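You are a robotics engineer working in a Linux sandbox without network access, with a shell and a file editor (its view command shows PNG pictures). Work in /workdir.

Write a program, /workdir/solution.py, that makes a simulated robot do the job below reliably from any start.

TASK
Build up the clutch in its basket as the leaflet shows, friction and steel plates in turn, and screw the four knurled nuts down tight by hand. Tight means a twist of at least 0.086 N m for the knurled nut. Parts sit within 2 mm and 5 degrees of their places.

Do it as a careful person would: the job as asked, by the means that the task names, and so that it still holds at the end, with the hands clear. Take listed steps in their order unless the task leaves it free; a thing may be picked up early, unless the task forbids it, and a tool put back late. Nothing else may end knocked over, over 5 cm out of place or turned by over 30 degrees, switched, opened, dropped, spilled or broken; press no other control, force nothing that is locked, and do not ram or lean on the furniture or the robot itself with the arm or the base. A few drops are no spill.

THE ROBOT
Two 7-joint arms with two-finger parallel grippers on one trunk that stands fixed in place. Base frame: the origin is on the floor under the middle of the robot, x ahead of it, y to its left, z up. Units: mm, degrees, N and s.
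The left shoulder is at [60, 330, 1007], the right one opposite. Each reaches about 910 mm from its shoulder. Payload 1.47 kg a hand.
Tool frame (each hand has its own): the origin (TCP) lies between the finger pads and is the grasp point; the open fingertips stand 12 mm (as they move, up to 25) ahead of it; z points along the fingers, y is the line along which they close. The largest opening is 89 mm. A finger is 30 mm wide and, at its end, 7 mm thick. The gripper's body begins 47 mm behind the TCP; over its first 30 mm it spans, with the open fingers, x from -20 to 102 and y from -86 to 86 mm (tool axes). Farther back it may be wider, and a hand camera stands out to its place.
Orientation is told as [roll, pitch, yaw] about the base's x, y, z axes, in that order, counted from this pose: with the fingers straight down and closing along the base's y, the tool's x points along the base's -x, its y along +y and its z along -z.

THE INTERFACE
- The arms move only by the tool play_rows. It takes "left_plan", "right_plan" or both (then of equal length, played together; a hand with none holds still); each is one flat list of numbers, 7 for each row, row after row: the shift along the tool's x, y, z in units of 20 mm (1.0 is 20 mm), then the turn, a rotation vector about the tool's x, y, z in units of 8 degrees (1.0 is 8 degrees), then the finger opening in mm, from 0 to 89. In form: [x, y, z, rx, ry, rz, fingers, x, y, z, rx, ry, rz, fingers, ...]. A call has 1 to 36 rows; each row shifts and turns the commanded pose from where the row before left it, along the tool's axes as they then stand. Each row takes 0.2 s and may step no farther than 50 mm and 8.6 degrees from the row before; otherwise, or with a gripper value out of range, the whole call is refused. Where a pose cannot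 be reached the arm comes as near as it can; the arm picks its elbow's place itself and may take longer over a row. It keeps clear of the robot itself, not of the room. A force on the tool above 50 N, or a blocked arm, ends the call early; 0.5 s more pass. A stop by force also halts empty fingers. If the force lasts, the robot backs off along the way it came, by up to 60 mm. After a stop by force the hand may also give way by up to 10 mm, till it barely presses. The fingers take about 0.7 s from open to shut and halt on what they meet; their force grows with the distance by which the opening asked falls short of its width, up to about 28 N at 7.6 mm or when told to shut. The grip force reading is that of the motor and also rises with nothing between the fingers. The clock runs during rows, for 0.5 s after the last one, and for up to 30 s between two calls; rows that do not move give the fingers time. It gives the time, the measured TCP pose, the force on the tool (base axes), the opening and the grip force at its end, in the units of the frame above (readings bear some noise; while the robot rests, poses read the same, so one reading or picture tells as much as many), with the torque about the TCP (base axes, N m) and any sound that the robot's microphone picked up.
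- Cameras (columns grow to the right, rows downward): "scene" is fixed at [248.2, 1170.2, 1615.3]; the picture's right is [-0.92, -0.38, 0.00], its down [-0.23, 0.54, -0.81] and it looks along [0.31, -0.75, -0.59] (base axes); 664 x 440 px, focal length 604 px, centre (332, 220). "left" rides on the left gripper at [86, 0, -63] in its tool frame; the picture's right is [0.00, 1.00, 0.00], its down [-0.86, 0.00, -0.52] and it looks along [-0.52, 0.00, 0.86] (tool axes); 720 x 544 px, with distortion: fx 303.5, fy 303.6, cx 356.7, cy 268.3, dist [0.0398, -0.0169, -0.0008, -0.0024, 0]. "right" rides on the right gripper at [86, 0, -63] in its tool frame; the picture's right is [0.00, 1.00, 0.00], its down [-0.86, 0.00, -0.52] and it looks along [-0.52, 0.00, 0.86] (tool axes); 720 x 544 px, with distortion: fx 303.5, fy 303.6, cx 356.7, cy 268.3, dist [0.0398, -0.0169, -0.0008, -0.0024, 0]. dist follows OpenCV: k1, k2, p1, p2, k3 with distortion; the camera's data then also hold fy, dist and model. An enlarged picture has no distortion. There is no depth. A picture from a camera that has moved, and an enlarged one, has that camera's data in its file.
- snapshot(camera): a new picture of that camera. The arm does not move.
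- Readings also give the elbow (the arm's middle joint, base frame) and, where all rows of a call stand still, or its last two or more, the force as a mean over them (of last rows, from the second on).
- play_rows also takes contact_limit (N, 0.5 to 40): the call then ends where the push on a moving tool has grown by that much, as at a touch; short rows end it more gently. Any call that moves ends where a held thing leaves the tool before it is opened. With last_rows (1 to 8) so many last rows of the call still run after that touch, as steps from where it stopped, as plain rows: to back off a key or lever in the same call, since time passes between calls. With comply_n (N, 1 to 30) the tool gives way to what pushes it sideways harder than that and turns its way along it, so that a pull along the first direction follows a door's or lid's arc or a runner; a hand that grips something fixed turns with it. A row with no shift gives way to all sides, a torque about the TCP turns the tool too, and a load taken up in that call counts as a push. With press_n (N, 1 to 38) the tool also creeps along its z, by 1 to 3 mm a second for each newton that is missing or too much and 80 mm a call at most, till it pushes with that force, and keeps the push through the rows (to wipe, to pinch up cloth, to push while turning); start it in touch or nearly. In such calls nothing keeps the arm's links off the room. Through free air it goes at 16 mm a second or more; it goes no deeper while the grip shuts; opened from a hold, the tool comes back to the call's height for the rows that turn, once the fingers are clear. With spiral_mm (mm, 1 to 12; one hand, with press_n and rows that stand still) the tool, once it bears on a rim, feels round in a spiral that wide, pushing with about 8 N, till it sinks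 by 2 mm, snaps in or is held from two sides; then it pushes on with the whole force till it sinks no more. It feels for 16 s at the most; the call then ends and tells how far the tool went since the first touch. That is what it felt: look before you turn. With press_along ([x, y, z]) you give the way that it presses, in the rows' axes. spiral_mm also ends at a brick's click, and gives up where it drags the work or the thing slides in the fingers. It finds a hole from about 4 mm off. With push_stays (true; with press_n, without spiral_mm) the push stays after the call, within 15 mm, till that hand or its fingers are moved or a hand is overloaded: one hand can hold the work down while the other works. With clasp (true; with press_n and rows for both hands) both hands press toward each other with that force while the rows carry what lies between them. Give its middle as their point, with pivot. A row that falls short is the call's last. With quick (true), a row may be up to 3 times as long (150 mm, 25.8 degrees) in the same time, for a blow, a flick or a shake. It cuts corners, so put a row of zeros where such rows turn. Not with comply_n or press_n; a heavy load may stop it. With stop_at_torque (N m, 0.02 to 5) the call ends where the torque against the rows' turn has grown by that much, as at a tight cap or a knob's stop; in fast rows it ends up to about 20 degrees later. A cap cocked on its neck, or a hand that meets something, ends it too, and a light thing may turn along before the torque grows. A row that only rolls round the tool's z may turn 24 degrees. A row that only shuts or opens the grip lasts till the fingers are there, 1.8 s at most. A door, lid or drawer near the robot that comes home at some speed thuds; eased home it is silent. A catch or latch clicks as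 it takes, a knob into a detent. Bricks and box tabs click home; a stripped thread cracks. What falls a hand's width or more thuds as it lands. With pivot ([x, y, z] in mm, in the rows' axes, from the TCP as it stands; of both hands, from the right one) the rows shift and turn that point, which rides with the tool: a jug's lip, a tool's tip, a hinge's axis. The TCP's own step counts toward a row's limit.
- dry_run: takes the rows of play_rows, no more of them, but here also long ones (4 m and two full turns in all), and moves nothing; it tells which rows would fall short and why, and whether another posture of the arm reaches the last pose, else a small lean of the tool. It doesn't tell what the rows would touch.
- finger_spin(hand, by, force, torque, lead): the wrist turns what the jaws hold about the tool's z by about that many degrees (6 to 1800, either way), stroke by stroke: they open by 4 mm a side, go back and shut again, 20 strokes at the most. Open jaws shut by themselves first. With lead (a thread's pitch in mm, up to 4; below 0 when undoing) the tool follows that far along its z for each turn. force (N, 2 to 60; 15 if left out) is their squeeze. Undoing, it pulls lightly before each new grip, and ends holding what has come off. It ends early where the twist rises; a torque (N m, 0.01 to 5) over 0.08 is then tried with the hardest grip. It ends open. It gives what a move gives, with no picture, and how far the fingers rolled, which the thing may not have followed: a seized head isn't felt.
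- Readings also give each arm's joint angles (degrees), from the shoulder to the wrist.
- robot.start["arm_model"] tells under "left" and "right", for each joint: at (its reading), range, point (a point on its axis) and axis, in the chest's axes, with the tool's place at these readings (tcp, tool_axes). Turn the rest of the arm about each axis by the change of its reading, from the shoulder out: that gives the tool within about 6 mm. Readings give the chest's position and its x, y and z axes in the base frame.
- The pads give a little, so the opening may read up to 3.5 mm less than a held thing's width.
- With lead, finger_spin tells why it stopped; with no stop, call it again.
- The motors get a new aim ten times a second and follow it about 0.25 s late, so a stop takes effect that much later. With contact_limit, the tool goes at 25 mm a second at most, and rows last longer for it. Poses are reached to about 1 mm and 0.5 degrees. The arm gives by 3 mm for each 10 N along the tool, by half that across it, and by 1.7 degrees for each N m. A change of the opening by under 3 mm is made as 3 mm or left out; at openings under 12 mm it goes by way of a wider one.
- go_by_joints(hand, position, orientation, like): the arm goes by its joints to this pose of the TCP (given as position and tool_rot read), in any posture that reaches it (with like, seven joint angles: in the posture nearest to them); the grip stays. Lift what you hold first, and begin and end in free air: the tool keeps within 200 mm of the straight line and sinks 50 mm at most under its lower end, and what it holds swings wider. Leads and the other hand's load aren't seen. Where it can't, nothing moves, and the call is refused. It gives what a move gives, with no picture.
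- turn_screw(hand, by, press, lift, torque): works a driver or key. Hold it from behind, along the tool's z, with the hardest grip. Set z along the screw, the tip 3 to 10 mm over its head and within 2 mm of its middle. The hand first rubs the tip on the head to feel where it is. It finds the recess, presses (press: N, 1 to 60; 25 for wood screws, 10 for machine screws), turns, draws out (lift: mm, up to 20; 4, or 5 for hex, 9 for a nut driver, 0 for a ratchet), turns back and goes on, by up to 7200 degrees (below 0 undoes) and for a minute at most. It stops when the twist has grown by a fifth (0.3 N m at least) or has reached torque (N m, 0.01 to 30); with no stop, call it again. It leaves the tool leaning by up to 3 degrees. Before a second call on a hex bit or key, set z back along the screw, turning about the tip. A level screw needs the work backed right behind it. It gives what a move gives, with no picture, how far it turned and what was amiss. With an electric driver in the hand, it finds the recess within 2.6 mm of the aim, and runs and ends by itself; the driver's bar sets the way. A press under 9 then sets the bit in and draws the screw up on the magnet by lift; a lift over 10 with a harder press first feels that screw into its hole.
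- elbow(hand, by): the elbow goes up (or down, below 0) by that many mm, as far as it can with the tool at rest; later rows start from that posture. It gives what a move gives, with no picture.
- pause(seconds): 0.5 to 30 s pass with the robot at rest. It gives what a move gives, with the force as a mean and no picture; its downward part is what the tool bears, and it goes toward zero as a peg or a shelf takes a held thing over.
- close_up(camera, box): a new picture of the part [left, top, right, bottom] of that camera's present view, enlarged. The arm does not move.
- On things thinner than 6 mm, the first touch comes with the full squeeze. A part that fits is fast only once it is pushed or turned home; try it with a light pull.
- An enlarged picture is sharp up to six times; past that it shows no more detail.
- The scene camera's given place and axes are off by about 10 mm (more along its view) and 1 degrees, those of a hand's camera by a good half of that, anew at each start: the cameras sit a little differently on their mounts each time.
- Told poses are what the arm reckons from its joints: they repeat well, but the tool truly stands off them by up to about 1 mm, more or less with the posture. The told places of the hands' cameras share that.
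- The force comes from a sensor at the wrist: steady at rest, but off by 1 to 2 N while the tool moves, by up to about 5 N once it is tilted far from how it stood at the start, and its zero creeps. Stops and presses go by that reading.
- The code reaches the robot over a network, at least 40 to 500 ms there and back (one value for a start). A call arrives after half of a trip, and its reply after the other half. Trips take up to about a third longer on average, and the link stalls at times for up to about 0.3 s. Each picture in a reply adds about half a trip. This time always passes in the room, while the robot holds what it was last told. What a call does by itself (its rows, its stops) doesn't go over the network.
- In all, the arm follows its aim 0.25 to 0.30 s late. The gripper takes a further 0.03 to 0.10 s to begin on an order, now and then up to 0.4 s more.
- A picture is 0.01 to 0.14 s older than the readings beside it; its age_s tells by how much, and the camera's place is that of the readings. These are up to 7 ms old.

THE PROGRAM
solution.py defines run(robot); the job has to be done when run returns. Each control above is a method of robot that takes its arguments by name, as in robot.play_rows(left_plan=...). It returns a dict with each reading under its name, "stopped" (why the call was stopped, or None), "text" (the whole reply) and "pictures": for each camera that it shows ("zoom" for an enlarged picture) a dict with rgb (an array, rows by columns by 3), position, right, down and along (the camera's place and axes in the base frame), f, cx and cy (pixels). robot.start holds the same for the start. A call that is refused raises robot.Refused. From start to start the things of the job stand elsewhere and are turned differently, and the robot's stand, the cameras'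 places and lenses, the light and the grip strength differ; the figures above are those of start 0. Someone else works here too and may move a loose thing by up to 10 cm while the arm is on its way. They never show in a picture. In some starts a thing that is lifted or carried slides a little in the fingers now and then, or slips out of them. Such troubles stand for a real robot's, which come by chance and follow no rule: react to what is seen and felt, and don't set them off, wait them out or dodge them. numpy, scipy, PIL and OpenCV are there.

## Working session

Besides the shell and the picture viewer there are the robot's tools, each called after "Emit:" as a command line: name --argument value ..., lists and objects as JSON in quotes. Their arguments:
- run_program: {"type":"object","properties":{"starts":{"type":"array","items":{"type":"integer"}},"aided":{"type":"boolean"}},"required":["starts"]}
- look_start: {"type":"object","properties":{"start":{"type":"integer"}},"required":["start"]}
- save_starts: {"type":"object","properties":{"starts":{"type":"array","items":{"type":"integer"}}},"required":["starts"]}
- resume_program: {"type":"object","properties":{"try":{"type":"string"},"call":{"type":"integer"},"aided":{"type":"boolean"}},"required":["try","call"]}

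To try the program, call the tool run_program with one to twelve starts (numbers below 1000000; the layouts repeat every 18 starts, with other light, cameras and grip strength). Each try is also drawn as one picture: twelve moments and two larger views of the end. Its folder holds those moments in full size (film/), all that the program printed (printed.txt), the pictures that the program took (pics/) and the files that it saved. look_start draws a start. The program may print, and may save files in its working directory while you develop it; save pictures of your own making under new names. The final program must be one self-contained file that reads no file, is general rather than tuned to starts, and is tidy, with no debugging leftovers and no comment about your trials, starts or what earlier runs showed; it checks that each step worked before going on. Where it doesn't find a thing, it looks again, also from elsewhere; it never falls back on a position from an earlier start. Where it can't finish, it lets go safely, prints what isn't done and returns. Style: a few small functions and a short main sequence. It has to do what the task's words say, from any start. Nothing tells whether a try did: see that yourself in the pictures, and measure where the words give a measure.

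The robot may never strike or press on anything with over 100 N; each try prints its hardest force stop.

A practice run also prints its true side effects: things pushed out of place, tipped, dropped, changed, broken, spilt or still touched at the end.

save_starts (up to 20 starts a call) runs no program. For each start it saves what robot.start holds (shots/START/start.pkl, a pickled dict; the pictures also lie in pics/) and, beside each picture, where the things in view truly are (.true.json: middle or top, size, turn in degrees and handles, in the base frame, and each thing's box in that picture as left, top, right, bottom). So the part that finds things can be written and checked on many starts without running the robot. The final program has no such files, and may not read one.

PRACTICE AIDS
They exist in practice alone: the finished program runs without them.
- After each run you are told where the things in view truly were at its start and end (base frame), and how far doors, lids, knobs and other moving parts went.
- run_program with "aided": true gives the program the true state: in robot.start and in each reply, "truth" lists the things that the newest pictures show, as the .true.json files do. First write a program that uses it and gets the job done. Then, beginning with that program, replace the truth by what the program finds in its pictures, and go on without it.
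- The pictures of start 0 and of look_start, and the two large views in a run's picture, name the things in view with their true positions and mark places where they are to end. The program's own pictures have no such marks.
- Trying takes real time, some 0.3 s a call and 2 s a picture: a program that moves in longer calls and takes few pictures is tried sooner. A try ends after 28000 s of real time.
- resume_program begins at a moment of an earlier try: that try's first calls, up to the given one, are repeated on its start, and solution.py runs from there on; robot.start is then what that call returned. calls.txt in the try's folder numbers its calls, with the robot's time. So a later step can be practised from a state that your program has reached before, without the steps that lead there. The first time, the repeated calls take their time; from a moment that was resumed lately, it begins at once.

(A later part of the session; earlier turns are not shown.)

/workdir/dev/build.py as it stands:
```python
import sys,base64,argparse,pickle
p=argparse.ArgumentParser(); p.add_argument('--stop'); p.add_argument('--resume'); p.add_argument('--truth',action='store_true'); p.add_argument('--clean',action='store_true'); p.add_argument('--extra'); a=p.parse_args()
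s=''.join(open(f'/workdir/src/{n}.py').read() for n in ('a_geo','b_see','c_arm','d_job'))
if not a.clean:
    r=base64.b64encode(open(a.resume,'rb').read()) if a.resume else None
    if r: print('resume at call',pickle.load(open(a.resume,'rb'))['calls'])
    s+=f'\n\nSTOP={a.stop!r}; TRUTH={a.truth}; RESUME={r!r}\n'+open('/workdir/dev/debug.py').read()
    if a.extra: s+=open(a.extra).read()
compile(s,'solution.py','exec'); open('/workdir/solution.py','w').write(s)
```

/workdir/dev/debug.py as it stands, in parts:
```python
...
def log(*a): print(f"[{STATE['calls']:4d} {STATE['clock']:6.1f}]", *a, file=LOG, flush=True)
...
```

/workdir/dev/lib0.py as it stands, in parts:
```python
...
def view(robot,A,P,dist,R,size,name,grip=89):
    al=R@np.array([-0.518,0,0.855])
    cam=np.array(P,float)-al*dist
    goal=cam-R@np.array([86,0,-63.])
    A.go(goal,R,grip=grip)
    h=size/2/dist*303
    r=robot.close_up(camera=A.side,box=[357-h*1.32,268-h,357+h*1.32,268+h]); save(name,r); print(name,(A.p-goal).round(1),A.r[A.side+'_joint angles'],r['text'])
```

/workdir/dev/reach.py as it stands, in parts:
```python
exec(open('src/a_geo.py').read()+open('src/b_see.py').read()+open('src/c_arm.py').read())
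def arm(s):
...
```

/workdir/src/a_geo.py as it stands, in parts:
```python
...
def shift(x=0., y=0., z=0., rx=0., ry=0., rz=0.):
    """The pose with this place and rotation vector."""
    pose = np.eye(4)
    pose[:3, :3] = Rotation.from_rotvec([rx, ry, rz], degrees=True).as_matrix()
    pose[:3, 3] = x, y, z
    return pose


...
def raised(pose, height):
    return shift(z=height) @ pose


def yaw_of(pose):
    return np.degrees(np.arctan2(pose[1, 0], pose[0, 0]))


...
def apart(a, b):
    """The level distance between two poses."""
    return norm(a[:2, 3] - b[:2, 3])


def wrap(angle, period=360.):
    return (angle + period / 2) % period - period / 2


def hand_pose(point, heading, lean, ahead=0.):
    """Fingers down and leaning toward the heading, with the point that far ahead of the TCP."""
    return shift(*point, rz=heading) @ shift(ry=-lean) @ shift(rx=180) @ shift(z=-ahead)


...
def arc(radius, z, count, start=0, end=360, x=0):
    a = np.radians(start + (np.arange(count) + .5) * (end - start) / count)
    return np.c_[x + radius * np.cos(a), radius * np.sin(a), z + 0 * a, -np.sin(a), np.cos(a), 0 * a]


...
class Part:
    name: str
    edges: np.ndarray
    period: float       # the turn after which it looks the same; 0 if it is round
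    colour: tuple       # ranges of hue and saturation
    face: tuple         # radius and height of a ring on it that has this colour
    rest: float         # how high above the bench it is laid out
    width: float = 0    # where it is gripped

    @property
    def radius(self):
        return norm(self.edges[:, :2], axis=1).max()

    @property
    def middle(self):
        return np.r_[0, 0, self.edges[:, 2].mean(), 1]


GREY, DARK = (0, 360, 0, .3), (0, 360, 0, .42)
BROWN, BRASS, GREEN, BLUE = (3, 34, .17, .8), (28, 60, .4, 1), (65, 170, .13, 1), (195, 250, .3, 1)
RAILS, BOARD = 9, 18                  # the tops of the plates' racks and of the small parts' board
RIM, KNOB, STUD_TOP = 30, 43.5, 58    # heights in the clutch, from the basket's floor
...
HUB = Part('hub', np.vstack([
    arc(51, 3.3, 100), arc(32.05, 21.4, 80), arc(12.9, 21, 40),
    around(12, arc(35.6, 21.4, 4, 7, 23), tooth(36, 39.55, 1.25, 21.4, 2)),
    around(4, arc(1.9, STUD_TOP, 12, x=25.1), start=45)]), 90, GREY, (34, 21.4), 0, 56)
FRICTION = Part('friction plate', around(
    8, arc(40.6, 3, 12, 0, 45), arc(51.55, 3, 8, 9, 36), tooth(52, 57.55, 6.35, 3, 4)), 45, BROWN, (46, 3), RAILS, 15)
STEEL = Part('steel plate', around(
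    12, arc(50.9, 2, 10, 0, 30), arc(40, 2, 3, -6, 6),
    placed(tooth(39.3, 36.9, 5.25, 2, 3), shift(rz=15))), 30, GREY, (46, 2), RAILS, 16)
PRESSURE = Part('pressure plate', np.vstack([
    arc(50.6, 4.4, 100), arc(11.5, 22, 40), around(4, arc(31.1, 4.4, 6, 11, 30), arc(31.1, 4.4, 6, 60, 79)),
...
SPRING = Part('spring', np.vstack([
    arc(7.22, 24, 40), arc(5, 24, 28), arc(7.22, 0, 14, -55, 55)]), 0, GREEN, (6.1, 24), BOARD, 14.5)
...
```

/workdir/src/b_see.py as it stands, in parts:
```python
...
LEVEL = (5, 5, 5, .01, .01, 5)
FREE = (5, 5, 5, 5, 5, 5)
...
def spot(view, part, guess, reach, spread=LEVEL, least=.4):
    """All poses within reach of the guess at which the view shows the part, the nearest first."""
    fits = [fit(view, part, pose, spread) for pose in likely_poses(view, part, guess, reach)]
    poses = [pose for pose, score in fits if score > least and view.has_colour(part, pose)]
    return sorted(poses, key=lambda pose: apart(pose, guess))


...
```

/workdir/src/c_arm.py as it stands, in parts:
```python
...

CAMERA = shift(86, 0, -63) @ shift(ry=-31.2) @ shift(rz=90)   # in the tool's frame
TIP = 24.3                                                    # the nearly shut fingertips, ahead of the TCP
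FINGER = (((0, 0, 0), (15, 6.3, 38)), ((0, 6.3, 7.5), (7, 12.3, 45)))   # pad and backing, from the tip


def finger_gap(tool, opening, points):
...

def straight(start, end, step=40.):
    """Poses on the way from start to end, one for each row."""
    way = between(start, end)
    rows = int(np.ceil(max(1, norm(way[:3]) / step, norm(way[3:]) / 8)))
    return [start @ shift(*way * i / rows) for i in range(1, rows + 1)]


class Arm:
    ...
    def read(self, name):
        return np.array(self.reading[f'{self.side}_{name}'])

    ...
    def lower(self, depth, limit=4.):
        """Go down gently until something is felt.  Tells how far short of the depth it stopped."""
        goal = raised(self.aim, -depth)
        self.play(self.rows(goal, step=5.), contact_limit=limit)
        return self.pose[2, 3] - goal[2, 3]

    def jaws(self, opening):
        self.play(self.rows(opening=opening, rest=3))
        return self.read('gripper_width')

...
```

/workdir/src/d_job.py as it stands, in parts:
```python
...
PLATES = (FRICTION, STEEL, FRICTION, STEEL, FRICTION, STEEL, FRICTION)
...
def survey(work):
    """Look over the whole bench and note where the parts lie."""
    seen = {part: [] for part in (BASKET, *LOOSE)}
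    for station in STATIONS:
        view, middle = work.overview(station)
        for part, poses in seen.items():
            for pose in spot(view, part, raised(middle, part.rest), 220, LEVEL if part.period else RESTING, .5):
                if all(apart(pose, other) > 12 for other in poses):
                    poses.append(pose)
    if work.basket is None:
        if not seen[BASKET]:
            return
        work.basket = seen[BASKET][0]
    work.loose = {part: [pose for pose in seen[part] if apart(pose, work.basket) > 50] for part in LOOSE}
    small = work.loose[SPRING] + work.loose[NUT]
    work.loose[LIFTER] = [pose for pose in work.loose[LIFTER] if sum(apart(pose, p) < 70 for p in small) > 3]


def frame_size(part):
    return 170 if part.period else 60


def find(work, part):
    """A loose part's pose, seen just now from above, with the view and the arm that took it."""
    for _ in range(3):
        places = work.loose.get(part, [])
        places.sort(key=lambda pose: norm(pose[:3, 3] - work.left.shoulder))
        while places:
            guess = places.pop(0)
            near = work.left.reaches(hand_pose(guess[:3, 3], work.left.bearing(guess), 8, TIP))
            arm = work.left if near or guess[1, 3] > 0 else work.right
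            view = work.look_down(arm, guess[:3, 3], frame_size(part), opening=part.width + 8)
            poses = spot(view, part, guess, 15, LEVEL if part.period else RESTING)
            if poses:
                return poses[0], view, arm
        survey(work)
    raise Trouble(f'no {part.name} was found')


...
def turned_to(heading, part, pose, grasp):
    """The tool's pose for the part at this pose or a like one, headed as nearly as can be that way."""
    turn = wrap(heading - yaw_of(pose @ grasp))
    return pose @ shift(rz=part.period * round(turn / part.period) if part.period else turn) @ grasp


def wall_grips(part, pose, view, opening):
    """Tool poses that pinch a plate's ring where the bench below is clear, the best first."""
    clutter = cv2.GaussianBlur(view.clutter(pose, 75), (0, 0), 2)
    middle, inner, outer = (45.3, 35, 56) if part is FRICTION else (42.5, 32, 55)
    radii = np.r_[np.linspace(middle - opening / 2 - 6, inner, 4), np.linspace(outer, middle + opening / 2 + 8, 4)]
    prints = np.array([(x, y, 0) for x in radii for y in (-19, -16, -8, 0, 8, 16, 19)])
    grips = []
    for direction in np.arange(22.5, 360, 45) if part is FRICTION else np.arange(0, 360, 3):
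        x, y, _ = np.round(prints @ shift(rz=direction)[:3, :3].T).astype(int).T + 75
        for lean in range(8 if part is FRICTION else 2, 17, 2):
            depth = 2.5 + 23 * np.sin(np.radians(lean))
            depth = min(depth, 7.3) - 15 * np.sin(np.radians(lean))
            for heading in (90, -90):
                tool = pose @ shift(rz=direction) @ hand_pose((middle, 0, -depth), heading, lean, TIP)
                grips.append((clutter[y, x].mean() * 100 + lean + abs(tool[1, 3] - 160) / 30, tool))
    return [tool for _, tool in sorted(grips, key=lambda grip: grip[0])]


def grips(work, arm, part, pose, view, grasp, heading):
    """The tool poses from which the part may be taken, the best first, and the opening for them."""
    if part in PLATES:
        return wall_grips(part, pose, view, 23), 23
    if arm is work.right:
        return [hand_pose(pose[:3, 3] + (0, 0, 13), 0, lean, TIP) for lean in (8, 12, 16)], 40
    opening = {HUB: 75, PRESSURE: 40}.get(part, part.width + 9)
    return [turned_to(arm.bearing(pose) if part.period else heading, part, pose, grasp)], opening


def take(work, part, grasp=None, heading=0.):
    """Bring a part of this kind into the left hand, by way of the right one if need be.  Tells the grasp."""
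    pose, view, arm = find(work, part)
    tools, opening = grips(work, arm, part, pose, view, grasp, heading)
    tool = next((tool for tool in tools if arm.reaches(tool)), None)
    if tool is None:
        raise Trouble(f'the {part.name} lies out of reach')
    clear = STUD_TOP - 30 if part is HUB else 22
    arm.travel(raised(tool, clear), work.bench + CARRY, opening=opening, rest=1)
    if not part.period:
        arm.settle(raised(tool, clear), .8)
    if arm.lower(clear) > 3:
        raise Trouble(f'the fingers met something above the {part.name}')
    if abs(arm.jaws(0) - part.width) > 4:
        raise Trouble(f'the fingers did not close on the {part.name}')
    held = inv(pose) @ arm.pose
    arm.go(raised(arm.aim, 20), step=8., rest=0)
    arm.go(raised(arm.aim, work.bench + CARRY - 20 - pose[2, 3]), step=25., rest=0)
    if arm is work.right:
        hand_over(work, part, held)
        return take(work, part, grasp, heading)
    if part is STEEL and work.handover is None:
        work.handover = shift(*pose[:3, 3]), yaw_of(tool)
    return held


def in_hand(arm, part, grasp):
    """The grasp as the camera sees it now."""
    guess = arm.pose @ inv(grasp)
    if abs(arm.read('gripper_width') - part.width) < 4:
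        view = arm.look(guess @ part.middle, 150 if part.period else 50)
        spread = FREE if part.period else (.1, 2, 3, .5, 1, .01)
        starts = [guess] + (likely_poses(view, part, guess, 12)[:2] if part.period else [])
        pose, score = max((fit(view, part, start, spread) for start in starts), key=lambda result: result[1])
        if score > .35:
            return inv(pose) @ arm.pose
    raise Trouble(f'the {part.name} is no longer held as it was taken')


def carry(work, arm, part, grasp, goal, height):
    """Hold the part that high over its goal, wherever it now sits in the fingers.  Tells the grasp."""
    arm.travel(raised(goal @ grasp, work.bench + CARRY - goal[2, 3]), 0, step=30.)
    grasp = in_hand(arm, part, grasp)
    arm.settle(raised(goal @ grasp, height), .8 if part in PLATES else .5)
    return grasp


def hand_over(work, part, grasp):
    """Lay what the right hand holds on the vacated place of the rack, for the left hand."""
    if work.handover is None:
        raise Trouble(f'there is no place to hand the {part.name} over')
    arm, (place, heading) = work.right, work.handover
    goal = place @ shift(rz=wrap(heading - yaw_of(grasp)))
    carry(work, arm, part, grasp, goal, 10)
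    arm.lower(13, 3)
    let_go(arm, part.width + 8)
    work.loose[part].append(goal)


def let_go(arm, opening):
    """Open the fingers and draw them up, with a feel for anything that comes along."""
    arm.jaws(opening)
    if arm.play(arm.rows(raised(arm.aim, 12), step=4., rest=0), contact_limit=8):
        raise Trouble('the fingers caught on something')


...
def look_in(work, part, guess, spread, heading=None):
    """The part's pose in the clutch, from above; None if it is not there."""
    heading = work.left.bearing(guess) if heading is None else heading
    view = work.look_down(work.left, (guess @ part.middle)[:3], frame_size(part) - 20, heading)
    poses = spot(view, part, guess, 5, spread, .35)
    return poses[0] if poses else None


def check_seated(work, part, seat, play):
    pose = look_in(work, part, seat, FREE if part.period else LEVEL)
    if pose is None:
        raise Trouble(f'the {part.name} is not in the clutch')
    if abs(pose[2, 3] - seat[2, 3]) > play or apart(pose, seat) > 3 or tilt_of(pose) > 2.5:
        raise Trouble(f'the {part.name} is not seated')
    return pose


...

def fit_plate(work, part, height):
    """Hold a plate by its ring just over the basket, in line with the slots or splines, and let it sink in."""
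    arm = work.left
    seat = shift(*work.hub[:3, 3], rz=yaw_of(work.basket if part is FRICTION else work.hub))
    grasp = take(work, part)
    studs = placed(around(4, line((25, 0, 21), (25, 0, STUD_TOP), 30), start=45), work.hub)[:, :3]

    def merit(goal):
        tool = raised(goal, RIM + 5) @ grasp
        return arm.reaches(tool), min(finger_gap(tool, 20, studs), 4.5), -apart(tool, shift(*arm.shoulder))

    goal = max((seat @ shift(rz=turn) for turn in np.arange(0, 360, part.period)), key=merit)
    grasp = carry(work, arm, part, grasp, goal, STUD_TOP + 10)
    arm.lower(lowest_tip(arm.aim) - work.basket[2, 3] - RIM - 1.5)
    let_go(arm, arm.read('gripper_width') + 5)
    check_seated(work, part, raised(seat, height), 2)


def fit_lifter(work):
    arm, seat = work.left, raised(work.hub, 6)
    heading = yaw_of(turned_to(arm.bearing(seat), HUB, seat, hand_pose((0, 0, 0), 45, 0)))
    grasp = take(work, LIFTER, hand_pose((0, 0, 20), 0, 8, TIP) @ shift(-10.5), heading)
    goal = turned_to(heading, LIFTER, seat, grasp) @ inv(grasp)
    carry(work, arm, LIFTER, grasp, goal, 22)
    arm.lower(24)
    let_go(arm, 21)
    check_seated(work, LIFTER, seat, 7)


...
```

```bash
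cd /workdir; cp -r src src_v1; python3 - <<'E'
import re
p='src/a_geo.py'; s=open(p).read()
s=s.replace("45, BROWN, (46, 3), RAILS, 15)","45, BROWN, (46, 3), RAILS, 63)").replace("30, GREY, (46, 2), RAILS, 16)","30, GREY, (46, 2), RAILS, 55)")
s=s.replace("    width: float = 0    # where it is gripped","    width: float = 0    # the fingers' opening when they meet it")
s=s.replace("""PRESSURE = Part(""","""STEEL_RIM = Part('steel plate', arc(50.9, 2, 120), 0, GREY, (46, 2), RAILS)   # the hub hides its teeth
PRESSURE = Part(""")
open(p,'w').write(s)
p='src/c_arm.py'; s=open(p).read()
a=s.index("TIP = 24.3"); b=s.index("def straight")
s=s[:a]+'''

def tip(opening):
    """How far the fingertips, which swing on an arc, stand ahead of the TCP."""
    return np.sqrt(54.7 ** 2 - (opening / 2 - 9) ** 2) - 30.3


TIP = tip(16)


def lowest_tip(tool, opening=16):
    return tool[2, 3] + tip(opening) * tool[2, 2] - 15 * abs(tool[2, 0]) - (opening / 2 + 7) * abs(tool[2, 1])


'''+s[b:]
s=s.replace("shift(rz=90)   # in the tool's frame\n\n\n\n","shift(rz=90)   # in the tool's frame\n\n\n")
open(p,'w').write(s)
p='src/d_job.py'; s=open(p).read()
a=s.index("def wall_grips"); b=s.index("def grips")
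s=s[:a]+'''def ring_grips(work, arm, part, pose, view):
    """Tool poses with the fingers inside a plate's ring, where the bench below is clear, the best first."""
    clutter = cv2.GaussianBlur(view.clutter(pose, 45), (0, 0), 2)
    prints = np.array([(x, side * (part.width / 2 + y), 0)
                       for x in (-20, -16, -8, 0, 8, 16, 20) for y in (-4, 0, 4) for side in (1, -1)])
    options = []
    for heading in range(-60, 61, 3):
        turn = heading - yaw_of(pose)
        if part is STEEL and abs(wrap(turn, part.period)) > 9:    # the fingers would meet the studs
            continue
        x, y, _ = np.round(prints @ shift(rz=turn)[:3, :3].T).astype(int).T + 45
        for lean in range(8 if arm is work.left else 4, 25):
            depth = 2 + 15 * np.tan(np.radians(lean))
            tool = pose @ hand_pose(part.middle[:3] / 2, turn, lean, tip(part.width) - depth)
            tool = raised(tool, max(0, work.bench - lowest_tip(tool, part.width - 6)))
            options.append((100 * clutter[y, x].mean() + lean + abs(heading) / 20, tool))
    return [tool for _, tool in sorted(options, key=lambda option: option[0])]


'''+s[b:]
s=s.replace("return wall_grips(part, pose, view, 23), 23","return ring_grips(work, arm, part, pose, view), part.width - 6")
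s=s.replace("""    if abs(arm.jaws(0) - part.width) > 4:
        raise""","""    if part in PLATES:
        arm.jaws(part.width + 8)
    elif abs(arm.jaws(0) - part.width) > 4:
        raise""")
s=s.replace("if abs(arm.read('gripper_width') - part.width) < 4:","if part in PLATES or abs(arm.read('gripper_width') - part.width) < 4:")
s=s.replace("let_go(arm, part.width + 8)\n    work.loose","let_go(arm, part.width + (-6 if part in PLATES else 8))\n    work.loose")
s=s.replace("opening=part.width + 8)\n            poses","opening=min(50, part.width + 8))\n            poses")
a=s.index("def fit_plate"); b=s.index("def fit_lifter")
s=s[:a]+'''def fit_plate(work, part, height):
    """Lower a plate into the basket's mouth, in line with the slots or splines, and let it sink in."""
    arm = work.left
    seat = shift(*work.hub[:3, 3], rz=yaw_of(work.basket if part is FRICTION else work.hub))
    grasp = take(work, part)
    goal = turned_to(0, part, seat, grasp) @ inv(grasp)
    carry(work, arm, part, grasp, goal, RIM + 10)
    arm.lower(lowest_tip(arm.aim, part.width - 6) - work.hub[2, 3] - 22.5)
    let_go(arm, part.width - 6)
    check_seated(work, part, raised(seat, height), 2)


'''+s[b:]
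s=s.replace("""    pose = look_in(work, part, seat, FREE if part.period else LEVEL)
""","""    part = STEEL_RIM if part is STEEL else part
    pose = look_in(work, part, seat, FREE if part.period else LEVEL)
""")
s=s.replace("return 170 if part.period else 60","return 170 if part.radius > 20 else 60")
s=s.replace("            for pose in spot(view, part, raised(middle, part.rest), 220","            for pose in spot(view, part, raised(middle, part.rest), 220")
s=s.replace("""    small = work.loose[SPRING]""","""    work.loose[STEEL] = [pose for pose in work.loose[STEEL] if all(apart(pose, hub) > 12 for hub in seen[HUB])]
    small = work.loose[SPRING]""")
open(p,'w').write(s)
E
cat > dev/x1.py <<'E'
_check = check_seated
def check_seated(work, part, seat, play):
    try: p = _check(work, part, seat, play)
    except Trouble: p = seat
    t = [t for t in STATE['robot'].snapshot(camera='left').get('truth', []) if norm(np.array(t['centre'][:2]) - seat[:2, 3]) < 30]
    log('  TRUTH', [(t['name'][:8], t['centre'], t['tilt']) for t in t])
    return p
E
python3 dev/build.py --stop "the lifter" --truth --extra dev/x1.py; sed -n 1,22p src/c_arm.py
```

```text
# ---------------------------------------------------------------- an arm

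CAMERA = shift(86, 0, -63) @ shift(ry=-31.2) @ shift(rz=90)   # in the tool's frame


def tip(opening):
    """How far the fingertips, which swing on an arc, stand ahead of the TCP."""
    return np.sqrt(54.7 ** 2 - (opening / 2 - 9) ** 2) - 30.3


TIP = tip(16)


def lowest_tip(tool, opening=16):
    return tool[2, 3] + tip(opening) * tool[2, 2] - 15 * abs(tool[2, 0]) - (opening / 2 + 7) * abs(tool[2, 1])


def straight(start, end, step=40.):
    """Poses on the way from start to end, one for each row."""
    way = between(start, end)
```

Emit:
run_program --starts '[1,2,3,4,8,16]' --aided true

```text
start 1: the program ran to its end; ended at 377 s after 223 calls; force stops 0; side effects: none; picture: runs/024_start1/film.png
truly, at the start (base frame, mm): clutch hub middle [610.0, 224.0, 769.0], turned -74.0 degrees; friction plate middle [618.0, 362.0, 751.0], turned -68.0 degrees; steel plate middle [684.0, -59.0, 750.0], turned -102.0 degrees; friction plate middle [618.0, 502.0, 751.0], turned -68.0 degrees; steel plate middle [639.0, -192.0, 750.0], turned -88.0 degrees; friction plate middle [762.0, 362.0, 751.0], turned -68.0 degrees; steel plate middle [820.0, -105.0, 750.0], turned -74.0 degrees; friction plate middle [762.0, 502.0, 751.0], turned -68.0 degrees; pressure plate middle [776.0, -238.0, 760.0], turned -99.0 degrees; clutch lifter middle [638.0, 80.0, 755.0], turned -85.0 degrees; clutch spring middle [642.0, 40.0, 770.0], turned -85.0 degrees; clutch spring middle [678.0, 124.0, 770.0], turned -85.0 degrees; clutch spring middle [682.0, 84.0, 770.0], turned -85.0 degrees; clutch spring middle [686.0, 45.0, 770.0], turned -85.0 degrees; knurled nut middle [590.0, 116.0, 765.0], turned -175.0 degrees; knurled nut middle [594.0,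 76.0, 765.0], turned -175.0 degrees
truly, at the end (base frame, mm): clutch hub middle [785.0, 159.0, 805.0], turned -90.0 degrees; friction plate middle [785.0, 159.0, 782.0], turned -90.0 degrees; friction plate middle [786.0, 160.0, 787.0], turned -90.0 degrees; steel plate middle [785.0, 160.0, 789.0], turned -61.0 degrees; friction plate middle [785.0, 160.0, 792.0], turned -45.0 degrees; steel plate middle [785.0, 159.0, 795.0], turned -60.0 degrees; friction plate middle [784.0, 159.0, 797.0], turned -45.0 degrees; pressure plate middle [776.0, -238.0, 760.0], turned -99.0 degrees; clutch lifter middle [638.0, 80.0, 755.0], turned -85.0 degrees; clutch spring middle [642.0, 40.0, 770.0], turned -85.0 degrees; clutch spring middle [678.0, 124.0, 770.0], turned -85.0 degrees; clutch spring middle [682.0, 84.0, 770.0], turned -85.0 degrees; clutch spring middle [686.0, 45.0, 770.0], turned -85.0 degrees; knurled nut middle [590.0, 116.0, 765.0], turned -175.0 degrees; knurled nut middle [594.0, 76.0, 765.0], turned -175.0 degrees; knurled nut middle [598.0, 36.0, 765.0], turned -175.0 degrees
stopped before the lifter

start 2: the program ran to its end; ended at 239 s after 137 calls; force stops 0; side effects: none; picture: runs/024_start2/film.png
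truly, at the start (base frame, mm): clutch hub middle [608.0, 218.0, 769.0], turned -72.0 degrees; friction plate middle [618.0, 362.0, 751.0], turned -68.0 degrees; steel plate middle [644.0, -65.0, 750.0], turned -88.0 degrees; friction plate middle [618.0, 502.0, 751.0], turned -68.0 degrees; steel plate middle [632.0, -205.0, 750.0], turned -74.0 degrees; friction plate middle [762.0, 362.0, 751.0], turned -68.0 degrees; steel plate middle [788.0, -78.0, 750.0], turned -60.0 degrees; friction plate middle [762.0, 502.0, 751.0], turned -68.0 degrees; pressure plate middle [775.0, -218.0, 760.0], turned -85.0 degrees; clutch lifter middle [607.0, 71.0, 755.0], turned -90.0 degrees; clutch spring middle [607.0, 31.0, 770.0], turned -90.0 degrees; clutch spring middle [651.0, 111.0, 770.0], turned -90.0 degrees; clutch spring middle [651.0, 71.0, 770.0], turned -90.0 degrees; clutch spring middle [651.0, 31.0, 770.0], turned -90.0 degrees; knurled nut middle [563.0, 111.0, 765.0], turned -180.0 degrees; knurled nut middle [563.0, 71.0, 765.0], turned -180.0 degrees
truly, at the end (base frame, mm): clutch hub middle [785.0, 160.0, 805.0], turned -90.0 degrees; friction plate middle [785.0, 160.0, 782.0], turned -90.0 degrees; steel plate middle [785.0, 159.0, 784.0], turned -90.0 degrees; friction plate middle [785.0, 160.0, 787.0], turned -90.0 degrees; steel plate middle [644.0, -63.0, 750.0], turned -74.0 degrees; friction plate middle [762.0, 362.0, 751.0], turned -68.0 degrees; steel plate middle [788.0, -78.0, 750.0], turned -60.0 degrees; friction plate middle [762.0, 502.0, 751.0], turned -68.0 degrees; pressure plate middle [775.0, -218.0, 760.0], turned -85.0 degrees; clutch lifter middle [607.0, 71.0, 755.0], turned -90.0 degrees; clutch spring middle [607.0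, 31.0, 770.0], turned -90.0 degrees; clutch spring middle [651.0, 111.0, 770.0], turned -90.0 degrees; clutch spring middle [651.0, 71.0, 770.0], turned -90.0 degrees; clutch spring middle [651.0, 31.0, 770.0], turned -90.0 degrees; knurled nut middle [563.0, 111.0, 765.0], turned -180.0 degrees; knurled nut middle [563.0, 71.0, 765.0], turned -180.0 degrees
Not done: plate 4 (steel plate) and all after it, because the fingers met something above the steel plate.

start 3: the program ran to its end; ended at 322 s after 220 calls; force stops 0; side effects: none; picture: runs/024_start3/film.png
truly, at the start (base frame, mm): clutch hub middle [604.0, 207.0, 769.0], turned -68.0 degrees; friction plate middle [612.0, 371.0, 751.0], turned -66.0 degrees; steel plate middle [656.0, -76.0, 750.0], turned -92.0 degrees; friction plate middle [609.0, 511.0, 751.0], turned -66.0 degrees; steel plate middle [634.0, -215.0, 750.0], turned -78.0 degrees; friction plate middle [756.0, 374.0, 751.0], turned -66.0 degrees; steel plate middle [798.0, -99.0, 750.0], turned -64.0 degrees; friction plate middle [753.0, 514.0, 751.0], turned -66.0 degrees; pressure plate middle [776.0, -237.0, 760.0], turned -89.0 degrees; clutch lifter middle [652.0, 65.0, 755.0], turned -87.0 degrees; clutch spring middle [654.0, 25.0, 770.0], turned -87.0 degrees; clutch spring middle [694.0, 107.0, 770.0], turned -87.0 degrees; clutch spring middle [696.0, 67.0, 770.0], turned -87.0 degrees; clutch spring middle [698.0, 27.0, 770.0], turned -87.0 degrees; knurled nut middle [606.0, 103.0, 765.0], turned -177.0 degrees; knurled nut middle [608.0, 63.0, 765.0], turned -177.0 degrees
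truly, at the end (base frame, mm): clutch hub middle [785.0, 160.0, 805.0], turned -91.0 degrees; friction plate middle [785.0, 160.0, 782.0], turned -45.0 degrees; steel plate middle [785.0, 160.0, 784.0], turned -90.0 degrees; friction plate middle [785.0, 160.0, 787.0], turned -45.0 degrees; steel plate middle [785.0, 160.0, 789.0], turned -61.0 degrees; friction plate middle [785.0, 160.0, 792.0], turned -45.0 degrees; steel plate middle [785.0, 160.0, 795.0], turned -61.0 degrees; friction plate middle [785.0, 160.0, 797.0], turned -45.0 degrees; clutch lifter middle [652.0, 65.0, 755.0], turned -87.0 degrees; clutch spring middle [654.0, 25.0, 770.0], turned -87.0 degrees; clutch spring middle [694.0, 107.0, 770.0], turned -87.0 degrees; clutch spring middle [696.0, 67.0, 770.0], turned -87.0 degrees; clutch spring middle [698.0, 27.0, 770.0], turned -87.0 degrees; knurled nut middle [606.0, 103.0, 765.0], turned -177.0 degrees; knurled nut middle [608.0, 63.0, 765.0], turned -177.0 degrees; knurled nut middle [610.0, 23.0, 765.0], turned -177.0 degrees
stopped before the lifter

start 4: the program ran to its end; ended at 311 s after 170 calls; force stops 0; side effects: none; picture: runs/024_start4/film.png
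truly, at the start (base frame, mm): clutch hub middle [619.0, 212.0, 769.0], turned -75.0 degrees; friction plate middle [667.0, 366.0, 751.0], turned -64.0 degrees; steel plate middle [590.0, -80.0, 750.0], turned -80.0 degrees; friction plate middle [659.0, 505.0, 751.0], turned -64.0 degrees; steel plate middle [597.0, -219.0, 750.0], turned -66.0 degrees; friction plate middle [811.0, 374.0, 751.0], turned -64.0 degrees; steel plate middle [734.0, -73.0, 750.0], turned -52.0 degrees; friction plate middle [803.0, 514.0, 751.0], turned -64.0 degrees; pressure plate middle [741.0, -212.0, 760.0], turned -77.0 degrees; clutch lifter middle [599.0, 77.0, 755.0], turned -88.0 degrees; clutch spring middle [600.0, 37.0, 770.0], turned -88.0 degrees; clutch spring middle [642.0, 118.0, 770.0], turned -88.0 degrees; clutch spring middle [643.0, 78.0, 770.0], turned -88.0 degrees; clutch spring middle [644.0, 38.0, 770.0], turned -88.0 degrees; knurled nut middle [554.0, 115.0, 765.0], turned -178.0 degrees; knurled nut middle [555.0, 75.0, 765.0], turned -178.0 degrees
truly, at the end (base frame, mm): clutch hub middle [785.0, 160.0, 805.0], turned -90.0 degrees; friction plate middle [785.0, 160.0, 782.0], turned -45.0 degrees; steel plate middle [785.0, 160.0, 784.0], turned -89.0 degrees; friction plate middle [785.0, 160.0, 787.0], turned -44.0 degrees; steel plate middle [785.0, 159.0, 789.0], turned -61.0 degrees; friction plate middle [785.0, 160.0, 792.0], turned -45.0 degrees; steel plate middle [734.0, -72.0, 750.0], turned -52.0 degrees; friction plate middle [803.0, 514.0, 751.0], turned -64.0 degrees; pressure plate middle [741.0, -212.0, 760.0], turned -77.0 degrees; clutch lifter middle [599.0, 77.0, 755.0], turned -88.0 degrees; clutch spring middle [600.0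, 37.0, 770.0], turned -88.0 degrees; clutch spring middle [642.0, 118.0, 770.0], turned -88.0 degrees; clutch spring middle [643.0, 78.0, 770.0], turned -88.0 degrees; clutch spring middle [644.0, 38.0, 770.0], turned -88.0 degrees; knurled nut middle [554.0, 115.0, 765.0], turned -178.0 degrees; knurled nut middle [555.0, 75.0, 765.0], turned -178.0 degrees
Not done: plate 6 (steel plate) and all after it, because the fingers met something above the steel plate.

start 8: the program ran to its end; ended at 207 s after 142 calls; force stops 0; side effects: none; picture: runs/024_start8/film.png
truly, at the start (base frame, mm): clutch hub middle [607.0, 218.0, 769.0], turned -72.0 degrees; friction plate middle [618.0, 362.0, 751.0], turned -68.0 degrees; steel plate middle [676.0, -61.0, 750.0], turned -101.0 degrees; friction plate middle [618.0, 502.0, 751.0], turned -68.0 degrees; steel plate middle [632.0, -194.0, 750.0], turned -87.0 degrees; friction plate middle [762.0, 362.0, 751.0], turned -68.0 degrees; steel plate middle [813.0, -106.0, 750.0], turned -73.0 degrees; friction plate middle [762.0, 502.0, 751.0], turned -68.0 degrees; pressure plate middle [769.0, -239.0, 760.0], turned -98.0 degrees; clutch lifter middle [620.0, 75.0, 755.0], turned -91.0 degrees; clutch spring middle [619.0, 35.0, 770.0], turned -91.0 degrees; clutch spring middle [665.0, 114.0, 770.0], turned -91.0 degrees; clutch spring middle [664.0, 74.0, 770.0], turned -91.0 degrees; clutch spring middle [663.0, 34.0, 770.0], turned -91.0 degrees; knurled nut middle [577.0, 116.0, 765.0], turned 179.0 degrees; knurled nut middle [576.0, 76.0, 765.0], turned 179.0 degrees
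truly, at the end (base frame, mm): clutch hub middle [785.0, 159.0, 805.0], turned -89.0 degrees; friction plate middle [785.0, 160.0, 782.0], turned -44.0 degrees; steel plate middle [785.0, 160.0, 784.0], turned -89.0 degrees; friction plate middle [785.0, 160.0, 787.0], turned -44.0 degrees; steel plate middle [677.0, -64.0, 750.0], turned -84.0 degrees; friction plate middle [762.0, 362.0, 751.0], turned -68.0 degrees; steel plate middle [813.0, -106.0, 750.0], turned -73.0 degrees; friction plate middle [762.0, 502.0, 751.0], turned -68.0 degrees; pressure plate middle [769.0, -239.0, 760.0], turned -98.0 degrees; clutch lifter middle [620.0, 75.0, 755.0], turned -91.0 degrees; clutch spring middle [619.0, 35.0, 770.0], turned -91.0 degrees; clutch spring middle [665.0, 114.0, 770.0], turned -91.0 degrees; clutch spring middle [664.0, 74.0, 770.0], turned -91.0 degrees; clutch spring middle [663.0, 34.0, 770.0], turned -91.0 degrees; knurled nut middle [577.0, 116.0, 765.0], turned 179.0 degrees; knurled nut middle [576.0, 76.0, 765.0], turned 179.0 degrees
Not done: plate 4 (steel plate) and all after it, because the fingers met something above the steel plate.

start 16: the program ran to its end; ended at 188 s after 104 calls; force stops 0; side effects: none; picture: runs/024_start16/film.png
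truly, at the start (base frame, mm): clutch hub middle [615.0, 223.0, 769.0], turned -70.0 degrees; friction plate middle [604.0, 365.0, 751.0], turned -66.0 degrees; steel plate middle [679.0, -52.0, 750.0], turned -100.0 degrees; friction plate middle [601.0, 505.0, 751.0], turned -66.0 degrees; steel plate middle [639.0, -186.0, 750.0], turned -86.0 degrees; friction plate middle [748.0, 368.0, 751.0], turned -66.0 degrees; steel plate middle [817.0, -94.0, 750.0], turned -72.0 degrees; friction plate middle [745.0, 508.0, 751.0], turned -66.0 degrees; pressure plate middle [776.0, -228.0, 760.0], turned -97.0 degrees; clutch lifter middle [615.0, 88.0, 755.0], turned -90.0 degrees; clutch spring middle [615.0, 48.0, 770.0], turned -90.0 degrees; clutch spring middle [659.0, 128.0, 770.0], turned -90.0 degrees; clutch spring middle [659.0, 88.0, 770.0], turned -90.0 degrees; clutch spring middle [659.0, 48.0, 770.0], turned -90.0 degrees; knurled nut middle [571.0, 128.0, 765.0], turned 180.0 degrees; knurled nut middle [571.0, 88.0, 765.0], turned 180.0 degrees
truly, at the end (base frame, mm): clutch hub middle [785.0, 159.0, 805.0], turned -91.0 degrees; friction plate middle [785.0, 160.0, 782.0], turned -45.0 degrees; steel plate middle [785.0, 159.0, 784.0], turned -90.0 degrees; friction plate middle [601.0, 505.0, 751.0], turned -66.0 degrees; steel plate middle [639.0, -186.0, 750.0], turned -86.0 degrees; friction plate middle [748.0, 368.0, 751.0], turned -66.0 degrees; steel plate middle [817.0, -94.0, 750.0], turned -72.0 degrees; friction plate middle [745.0, 508.0, 751.0], turned -66.0 degrees; pressure plate middle [776.0, -228.0, 760.0], turned -97.0 degrees; clutch lifter middle [615.0, 88.0, 755.0], turned -90.0 degrees; clutch spring middle [615.0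, 48.0, 770.0], turned -90.0 degrees; clutch spring middle [659.0, 128.0, 770.0], turned -90.0 degrees; clutch spring middle [659.0, 88.0, 770.0], turned -90.0 degrees; clutch spring middle [659.0, 48.0, 770.0], turned -90.0 degrees; knurled nut middle [571.0, 128.0, 765.0], turned 180.0 degrees; knurled nut middle [571.0, 88.0, 765.0], turned 180.0 degrees
Not done: plate 3 (friction plate) and all after it, because the fingers met something above the friction plate.
```

```bash
cd /workdir; for s in 2 4 8 16; do echo "--- $s"; tail -n 6 runs/024_start$s/log.txt | cut -c1-200; done; echo; grep -h "lower \[22" runs/024_start*/log.txt | cut -c1-140 | awk '{print}' | head -50
```

```text
--- 2
[ 134  233.2]   spot v34 steel plate [array([642.55, -61.86, 748.19, -14.01,   0.  ])] off [-1.8   1.83  0.6 ] [0.81]
[ 135  235.0]    TEXT left hand out of reach, approached as far as the arm can: row 1 (row 1: the arm is stretched; short by 19.0 mm and 3.0 degrees)
[ 136  237.3]    l lower [22.0] -> 128.2 [760.2 133.7 894.2 -19.1   4.9] err [120.08 195.3  128.18] F [-0.4 -0.2  0.1] w 50.4 0.0
[ 136  237.3] !! TROUBLE the fingers met something above the steel plate
[ 137  238.4]    TEXT left hand out of reach, approached as far as the arm can: row 1 (row 1: the arm is stretched; short by 5.0 mm and 0.0 degrees)
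[ 137  238.4] end real 283
--- 4
[ 164  295.8] == plate 6 (steel plate) real 338
[ 167  303.9]   spot v41 steel plate [array([734.  , -71.73, 748.64,   7.85,   0.  ])] off [-0.19 -0.4   0.34] [1.0]
[ 169  308.8]    STOP stopped in row 6 (right hand): the force on the tool changed by as much as was asked; the commanded pose now lies on the row's line, as far along as t
[ 169  308.8]    r lower [22.0] -> 4.8 [732.9 -70.3 772.6   3.4   4.1] err [0.18 1.53 0.05] F [ 0.1  0.  -0.6] w 49.2 0.0
[ 169  308.8] !! TROUBLE the fingers met something above the steel plate
[ 170  310.8] end real 352
--- 8
[ 140  204.2]    TEXT left hand out of reach, approached as far as the arm can: row 1 (row 1: the arm is stretched; short by 21.0 mm and 6.0 degrees)
[ 141  205.7]    STOP stopped in row 4 (left hand): the force on the tool changed by as much as was asked; the commanded pose now lies on the row's line, as far along as th
[ 141  205.7]    l lower [22.0] -> 88.3 [781.1  158.6  855.7   21.4    6.91] err [0. 0. 0.] F [-1.7  1.1  4.1] w 48.3 8.2
[ 141  205.7] !! TROUBLE the fingers met something above the steel plate
[ 142  207.0]    TEXT left hand out of reach, approached as far as the arm can: row 1 (row 1: the arm is stretched; short by 19.0 mm and 0.0 degrees)
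[ 142  207.0] end real 273
--- 16
[  99  174.7]   TRUTH [('clutch h', [785.0, 159.0, 805.0], 0), ('friction', [785.0, 160.0, 782.0], 0), ('steel pl', [785.0, 159.0, 784.0], 0)]
[  99  174.7] == plate 3 (friction plate) real 203
[ 101  179.6]   spot v30 friction plate [array([601.01, 504.45, 748.91, -21.62,   0.  ])] off [ 0.18 -0.52  0.79] [0.82]
[ 103  184.4]    l lower [22.0] -> 11.6 [611.8  478.   777.3    5.4    2.57] err [ 13.01 -26.4   11.58] F [0.4 0.  0.4] w 57.2 0.1
[ 103  184.4] !! TROUBLE the fingers met something above the friction plate
[ 104  188.1] end real 213

[  67  122.7]    l lower [22.0] -> 0.1 [616.6 361.3 766.2   0.2   8.2] err [ 0.48 -0.35  0.12] F [ 0.3 -0.1  0.1] w 57.2 0.0
[  84  148.8]    l lower [22.0] -> -0.6 [681.5 -58.4 766.  -18.1   8.1] err [-0.22  0.4  -0.63] F [0.2 0.  0.7] w 50.0 0.1
[ 101  175.6]    l lower [22.0] -> 0.1 [616.1 502.2 766.2   0.2   8. ] err [0.15 0.44 0.15] F [ 0.1 -0.3  0.6] w 57.2 0.1
[ 119  205.9]    r lower [22.0] -> -0.4 [ 637.6 -191.3  766.6  -21.1    4.1] err [-0.39  0.39 -0.47] F [ 0.1  0.9 -0.1] w 50.0 0.1
[ 134  233.9]    l lower [22.0] -> -0.6 [682.3 -59.3 765.9 -18.1   7.8] err [-0.39  1.15 -0.57] F [ 0.1 -0.1  0.6] w 50.0 0.1
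[ 153  263.2]    l lower [22.0] -> -0.0 [759.9 361.2 765.8   0.    8. ] err [-0.28 -0.38  0.  ] F [0.1 0.  0.4] w 56.8 0.2
[ 171  293.7]    r lower [22.0] -> 1.0 [ 815.7 -103.5  767.1  -17.5   22.1] err [0.13 0.18 0.1 ] F [0.  0.7 0.7] w 49.2 0.0
[ 187  323.5]    l lower [22.0] -> 1.2 [681.4 -60.6 767.8 -18.2   8.2] err [-1.06 -1.32  1.21] F [ 0.1 -0.3  0.7] w 50.0 0.1
[ 206  353.1]    l lower [22.0] -> 0.1 [760.6 501.6 766.1  -0.2   8. ] err [0.6  0.03 0.11] F [ 0.1 -0.1  0.7] w 56.8 0.1
[  67  126.5]    l lower [22.0] -> 0.3 [601.2 364.2 765.9  -0.1   8.2] err [-0.28  0.1  -0.16] F [0.7 0.1 1. ] w 57.2 0.7
[  86  157.7]    l lower [22.0] -> -0.3 [676.8 -51.8 766.3 -18.2   7.9] err [-0.22 -0.02 -0.28] F [0.2 0.1 0.1] w 49.9 0.1
[ 103  184.4]    l lower [22.0] -> 11.6 [611.8  478.   777.3    5.4    2.57] err [ 13.01 -26.4   11.58] F [0.4 0.  0.4] w 57.2 0.1
[  70  129.5]    l lower [22.0] -> -0.2 [614.3 361.5 764.9   0.2   8. ] err [-0.85 -0.32 -0.17] F [-0.4 -0.4  0.2] w 57.2 0.1
[  87  155.8]    l lower [22.0] -> 1.7 [641.8  -64.8  767.2   -5.6    7.91] err [ 0.34 -1.    1.73] F [-0.4  0.  -0.1] w 49.9 0.1
[ 104  182.8]    l lower [22.0] -> 0.1 [613.7 501.2 765.1   0.2   7.7] err [-1.43 -0.34  0.16] F [-0.2 -0.4  0.3] w 56.3 0.0
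[ 121  213.9]    r lower [22.0] -> 0.2 [ 631.9 -204.9  767.9   -5.9    4. ] err [0.22 0.67 0.15] F [-0.2 -0.9  0.3] w 49.9 0.1
[ 136  237.3]    l lower [22.0] -> 128.2 [760.2 133.7 894.2 -19.1   4.9] err [120.08 195.3  128.18] F [-0.4 -0.2  0.1] w 50.4 0.0
[  67  106.0]    l lower [22.0] -> 0.2 [609.6 370.9 765.1  -0.1   8.1] err [0.19 0.22 0.26] F [-0.2 -0.3  1.2] w 57.6 0.2
[  84  129.6]    l lower [22.0] -> 0.5 [651.7 -76.6 765.7  -9.1   8. ] err [-0.68  0.28  0.52] F [-0.4 -0.1  0.2] w 50.4 0.1
[ 101  152.2]    l lower [22.0] -> 0.3 [607.3 511.1 765.2  -0.    7.8] err [ 0.48  0.39 -0.11] F [0.  0.2 1.1] w 56.4 1.0
[ 120  179.7]    r lower [22.0] -> -0.2 [ 634.8 -214.3  767.3  -11.9    4.1] err [ 0.49  0.44 -0.24] F [ 0.  -0.1  0. ] w 50.1 0.2
[ 135  204.3]    l lower [22.0] -> -0.0 [651.6 -77.9 765.2  -9.1   7.9] err [ 0.95  0.66 -0.01] F [-0.1 -0.1  0.3] w 49.5 0.1
[ 153  227.3]    l lower [22.0] -> 0.3 [754.1 373.4 765.1  -0.1   8. ] err [0.65 0.1  0.36] F [-0.4  0.2  1. ] w 56.7 0.0
[ 171  253.1]    r lower [22.0] -> 1.9 [796.3 -98.4 766.4  -8.9  15.1] err [ 0.69 -0.17  1.9 ] F [0.2 0.2 1.3] w 49.2 0.2
[ 186  276.3]    l lower [22.0] -> 0.1 [650.5 -78.7 765.2  -9.3   8.1] err [ 0.09 -0.21  0.13] F [-0.7  0.4  1.2] w 49.5 0.1
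[ 203  299.4]    l lower [22.0] -> 1.8 [753.3 512.8 766.4  -0.3   8.4] err [ 2.62 -0.3   1.78] F [-0.3  0.1  0.3] w 56.7 0.2
[  67  127.9]    l lower [22.0] -> 1.6 [664.7 365.5 767.    2.8   8.1] err [ 0.23 -0.55  1.67] F [0.1 0.3 0.4] w 57.4 0.1
[  84  157.2]    l lower [22.0] -> 2.2 [588.  -79.1 768.5   2.9   8.1] err [-0.04  0.24  2.18] F [0.  0.  0.3] w 50.0 0.0
[ 101  185.9]    l lower [22.0] -> 1.4 [656.6 505.4 766.9   3.    8. ] err [ 0.37 -0.3   1.4 ] F [0.  0.4 0.1] w 57.4 0.0
[ 119  218.5]    r lower [22.0] -> 0.7 [ 596.4 -218.3  768.3   -0.     4.3] err [0.61 0.35 0.63] F [ 0.3  0.1 -0.2] w 50.0 0.1
[ 134  247.8]    l lower [22.0] -> 2.4 [588.4 -77.8 768.7   2.8   8.2] err [-0.15  0.29  2.44] F [0.  0.4 0.1] w 49.6 0.2
[ 151  276.3]    l lower [22.0] -> 2.9 [809.1 374.4 768.5   2.8   8.1] err [ 0.51 -0.04  2.91] F [0.3 0.3 0. ] w 57.4 0.1
[ 169  308.8]    r lower [22.0] -> 4.8 [732.9 -70.3 772.6   3.4   4.1] err [0.18 1.53 0.05] F [ 0.1  0.  -0.6] w 49.2 0.0
[  70  111.0]    l lower [22.0] -> 1.0 [617.4 361.6 766.1  -0.2   8.2] err [0.67 0.44 1.04] F [0.6 1.  2.6] w 57.3 0.5
[  87  133.9]    l lower [22.0] -> 0.4 [674.5 -61.8 766.3 -18.2   8.1] err [0.34 0.06 0.45] F [0.3 0.5 1.2] w 49.6 0.0
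[ 104  156.6]    l lower [22.0] -> 1.3 [617.5 501.4 766.5  -0.2   8.1] err [ 0.6   0.19 -0.01] F [0.3 0.4 0.8] w 57.0 0.1
[ 125  184.7]    r lower [22.0] -> 0.0 [ 631.9 -194.4  766.6  -21.1    4.1] err [ 0.51 -0.58  0.  ] F [-0.2  0.   0.1] w 49.9 0.1
[ 141  205.7]    l lower [22.0] -> 88.3 [781.1  158.6  855.7   21.4    6.91] err [0. 0. 0.] F [-1.7  1.1  4.1] w 48.3 8.2
```

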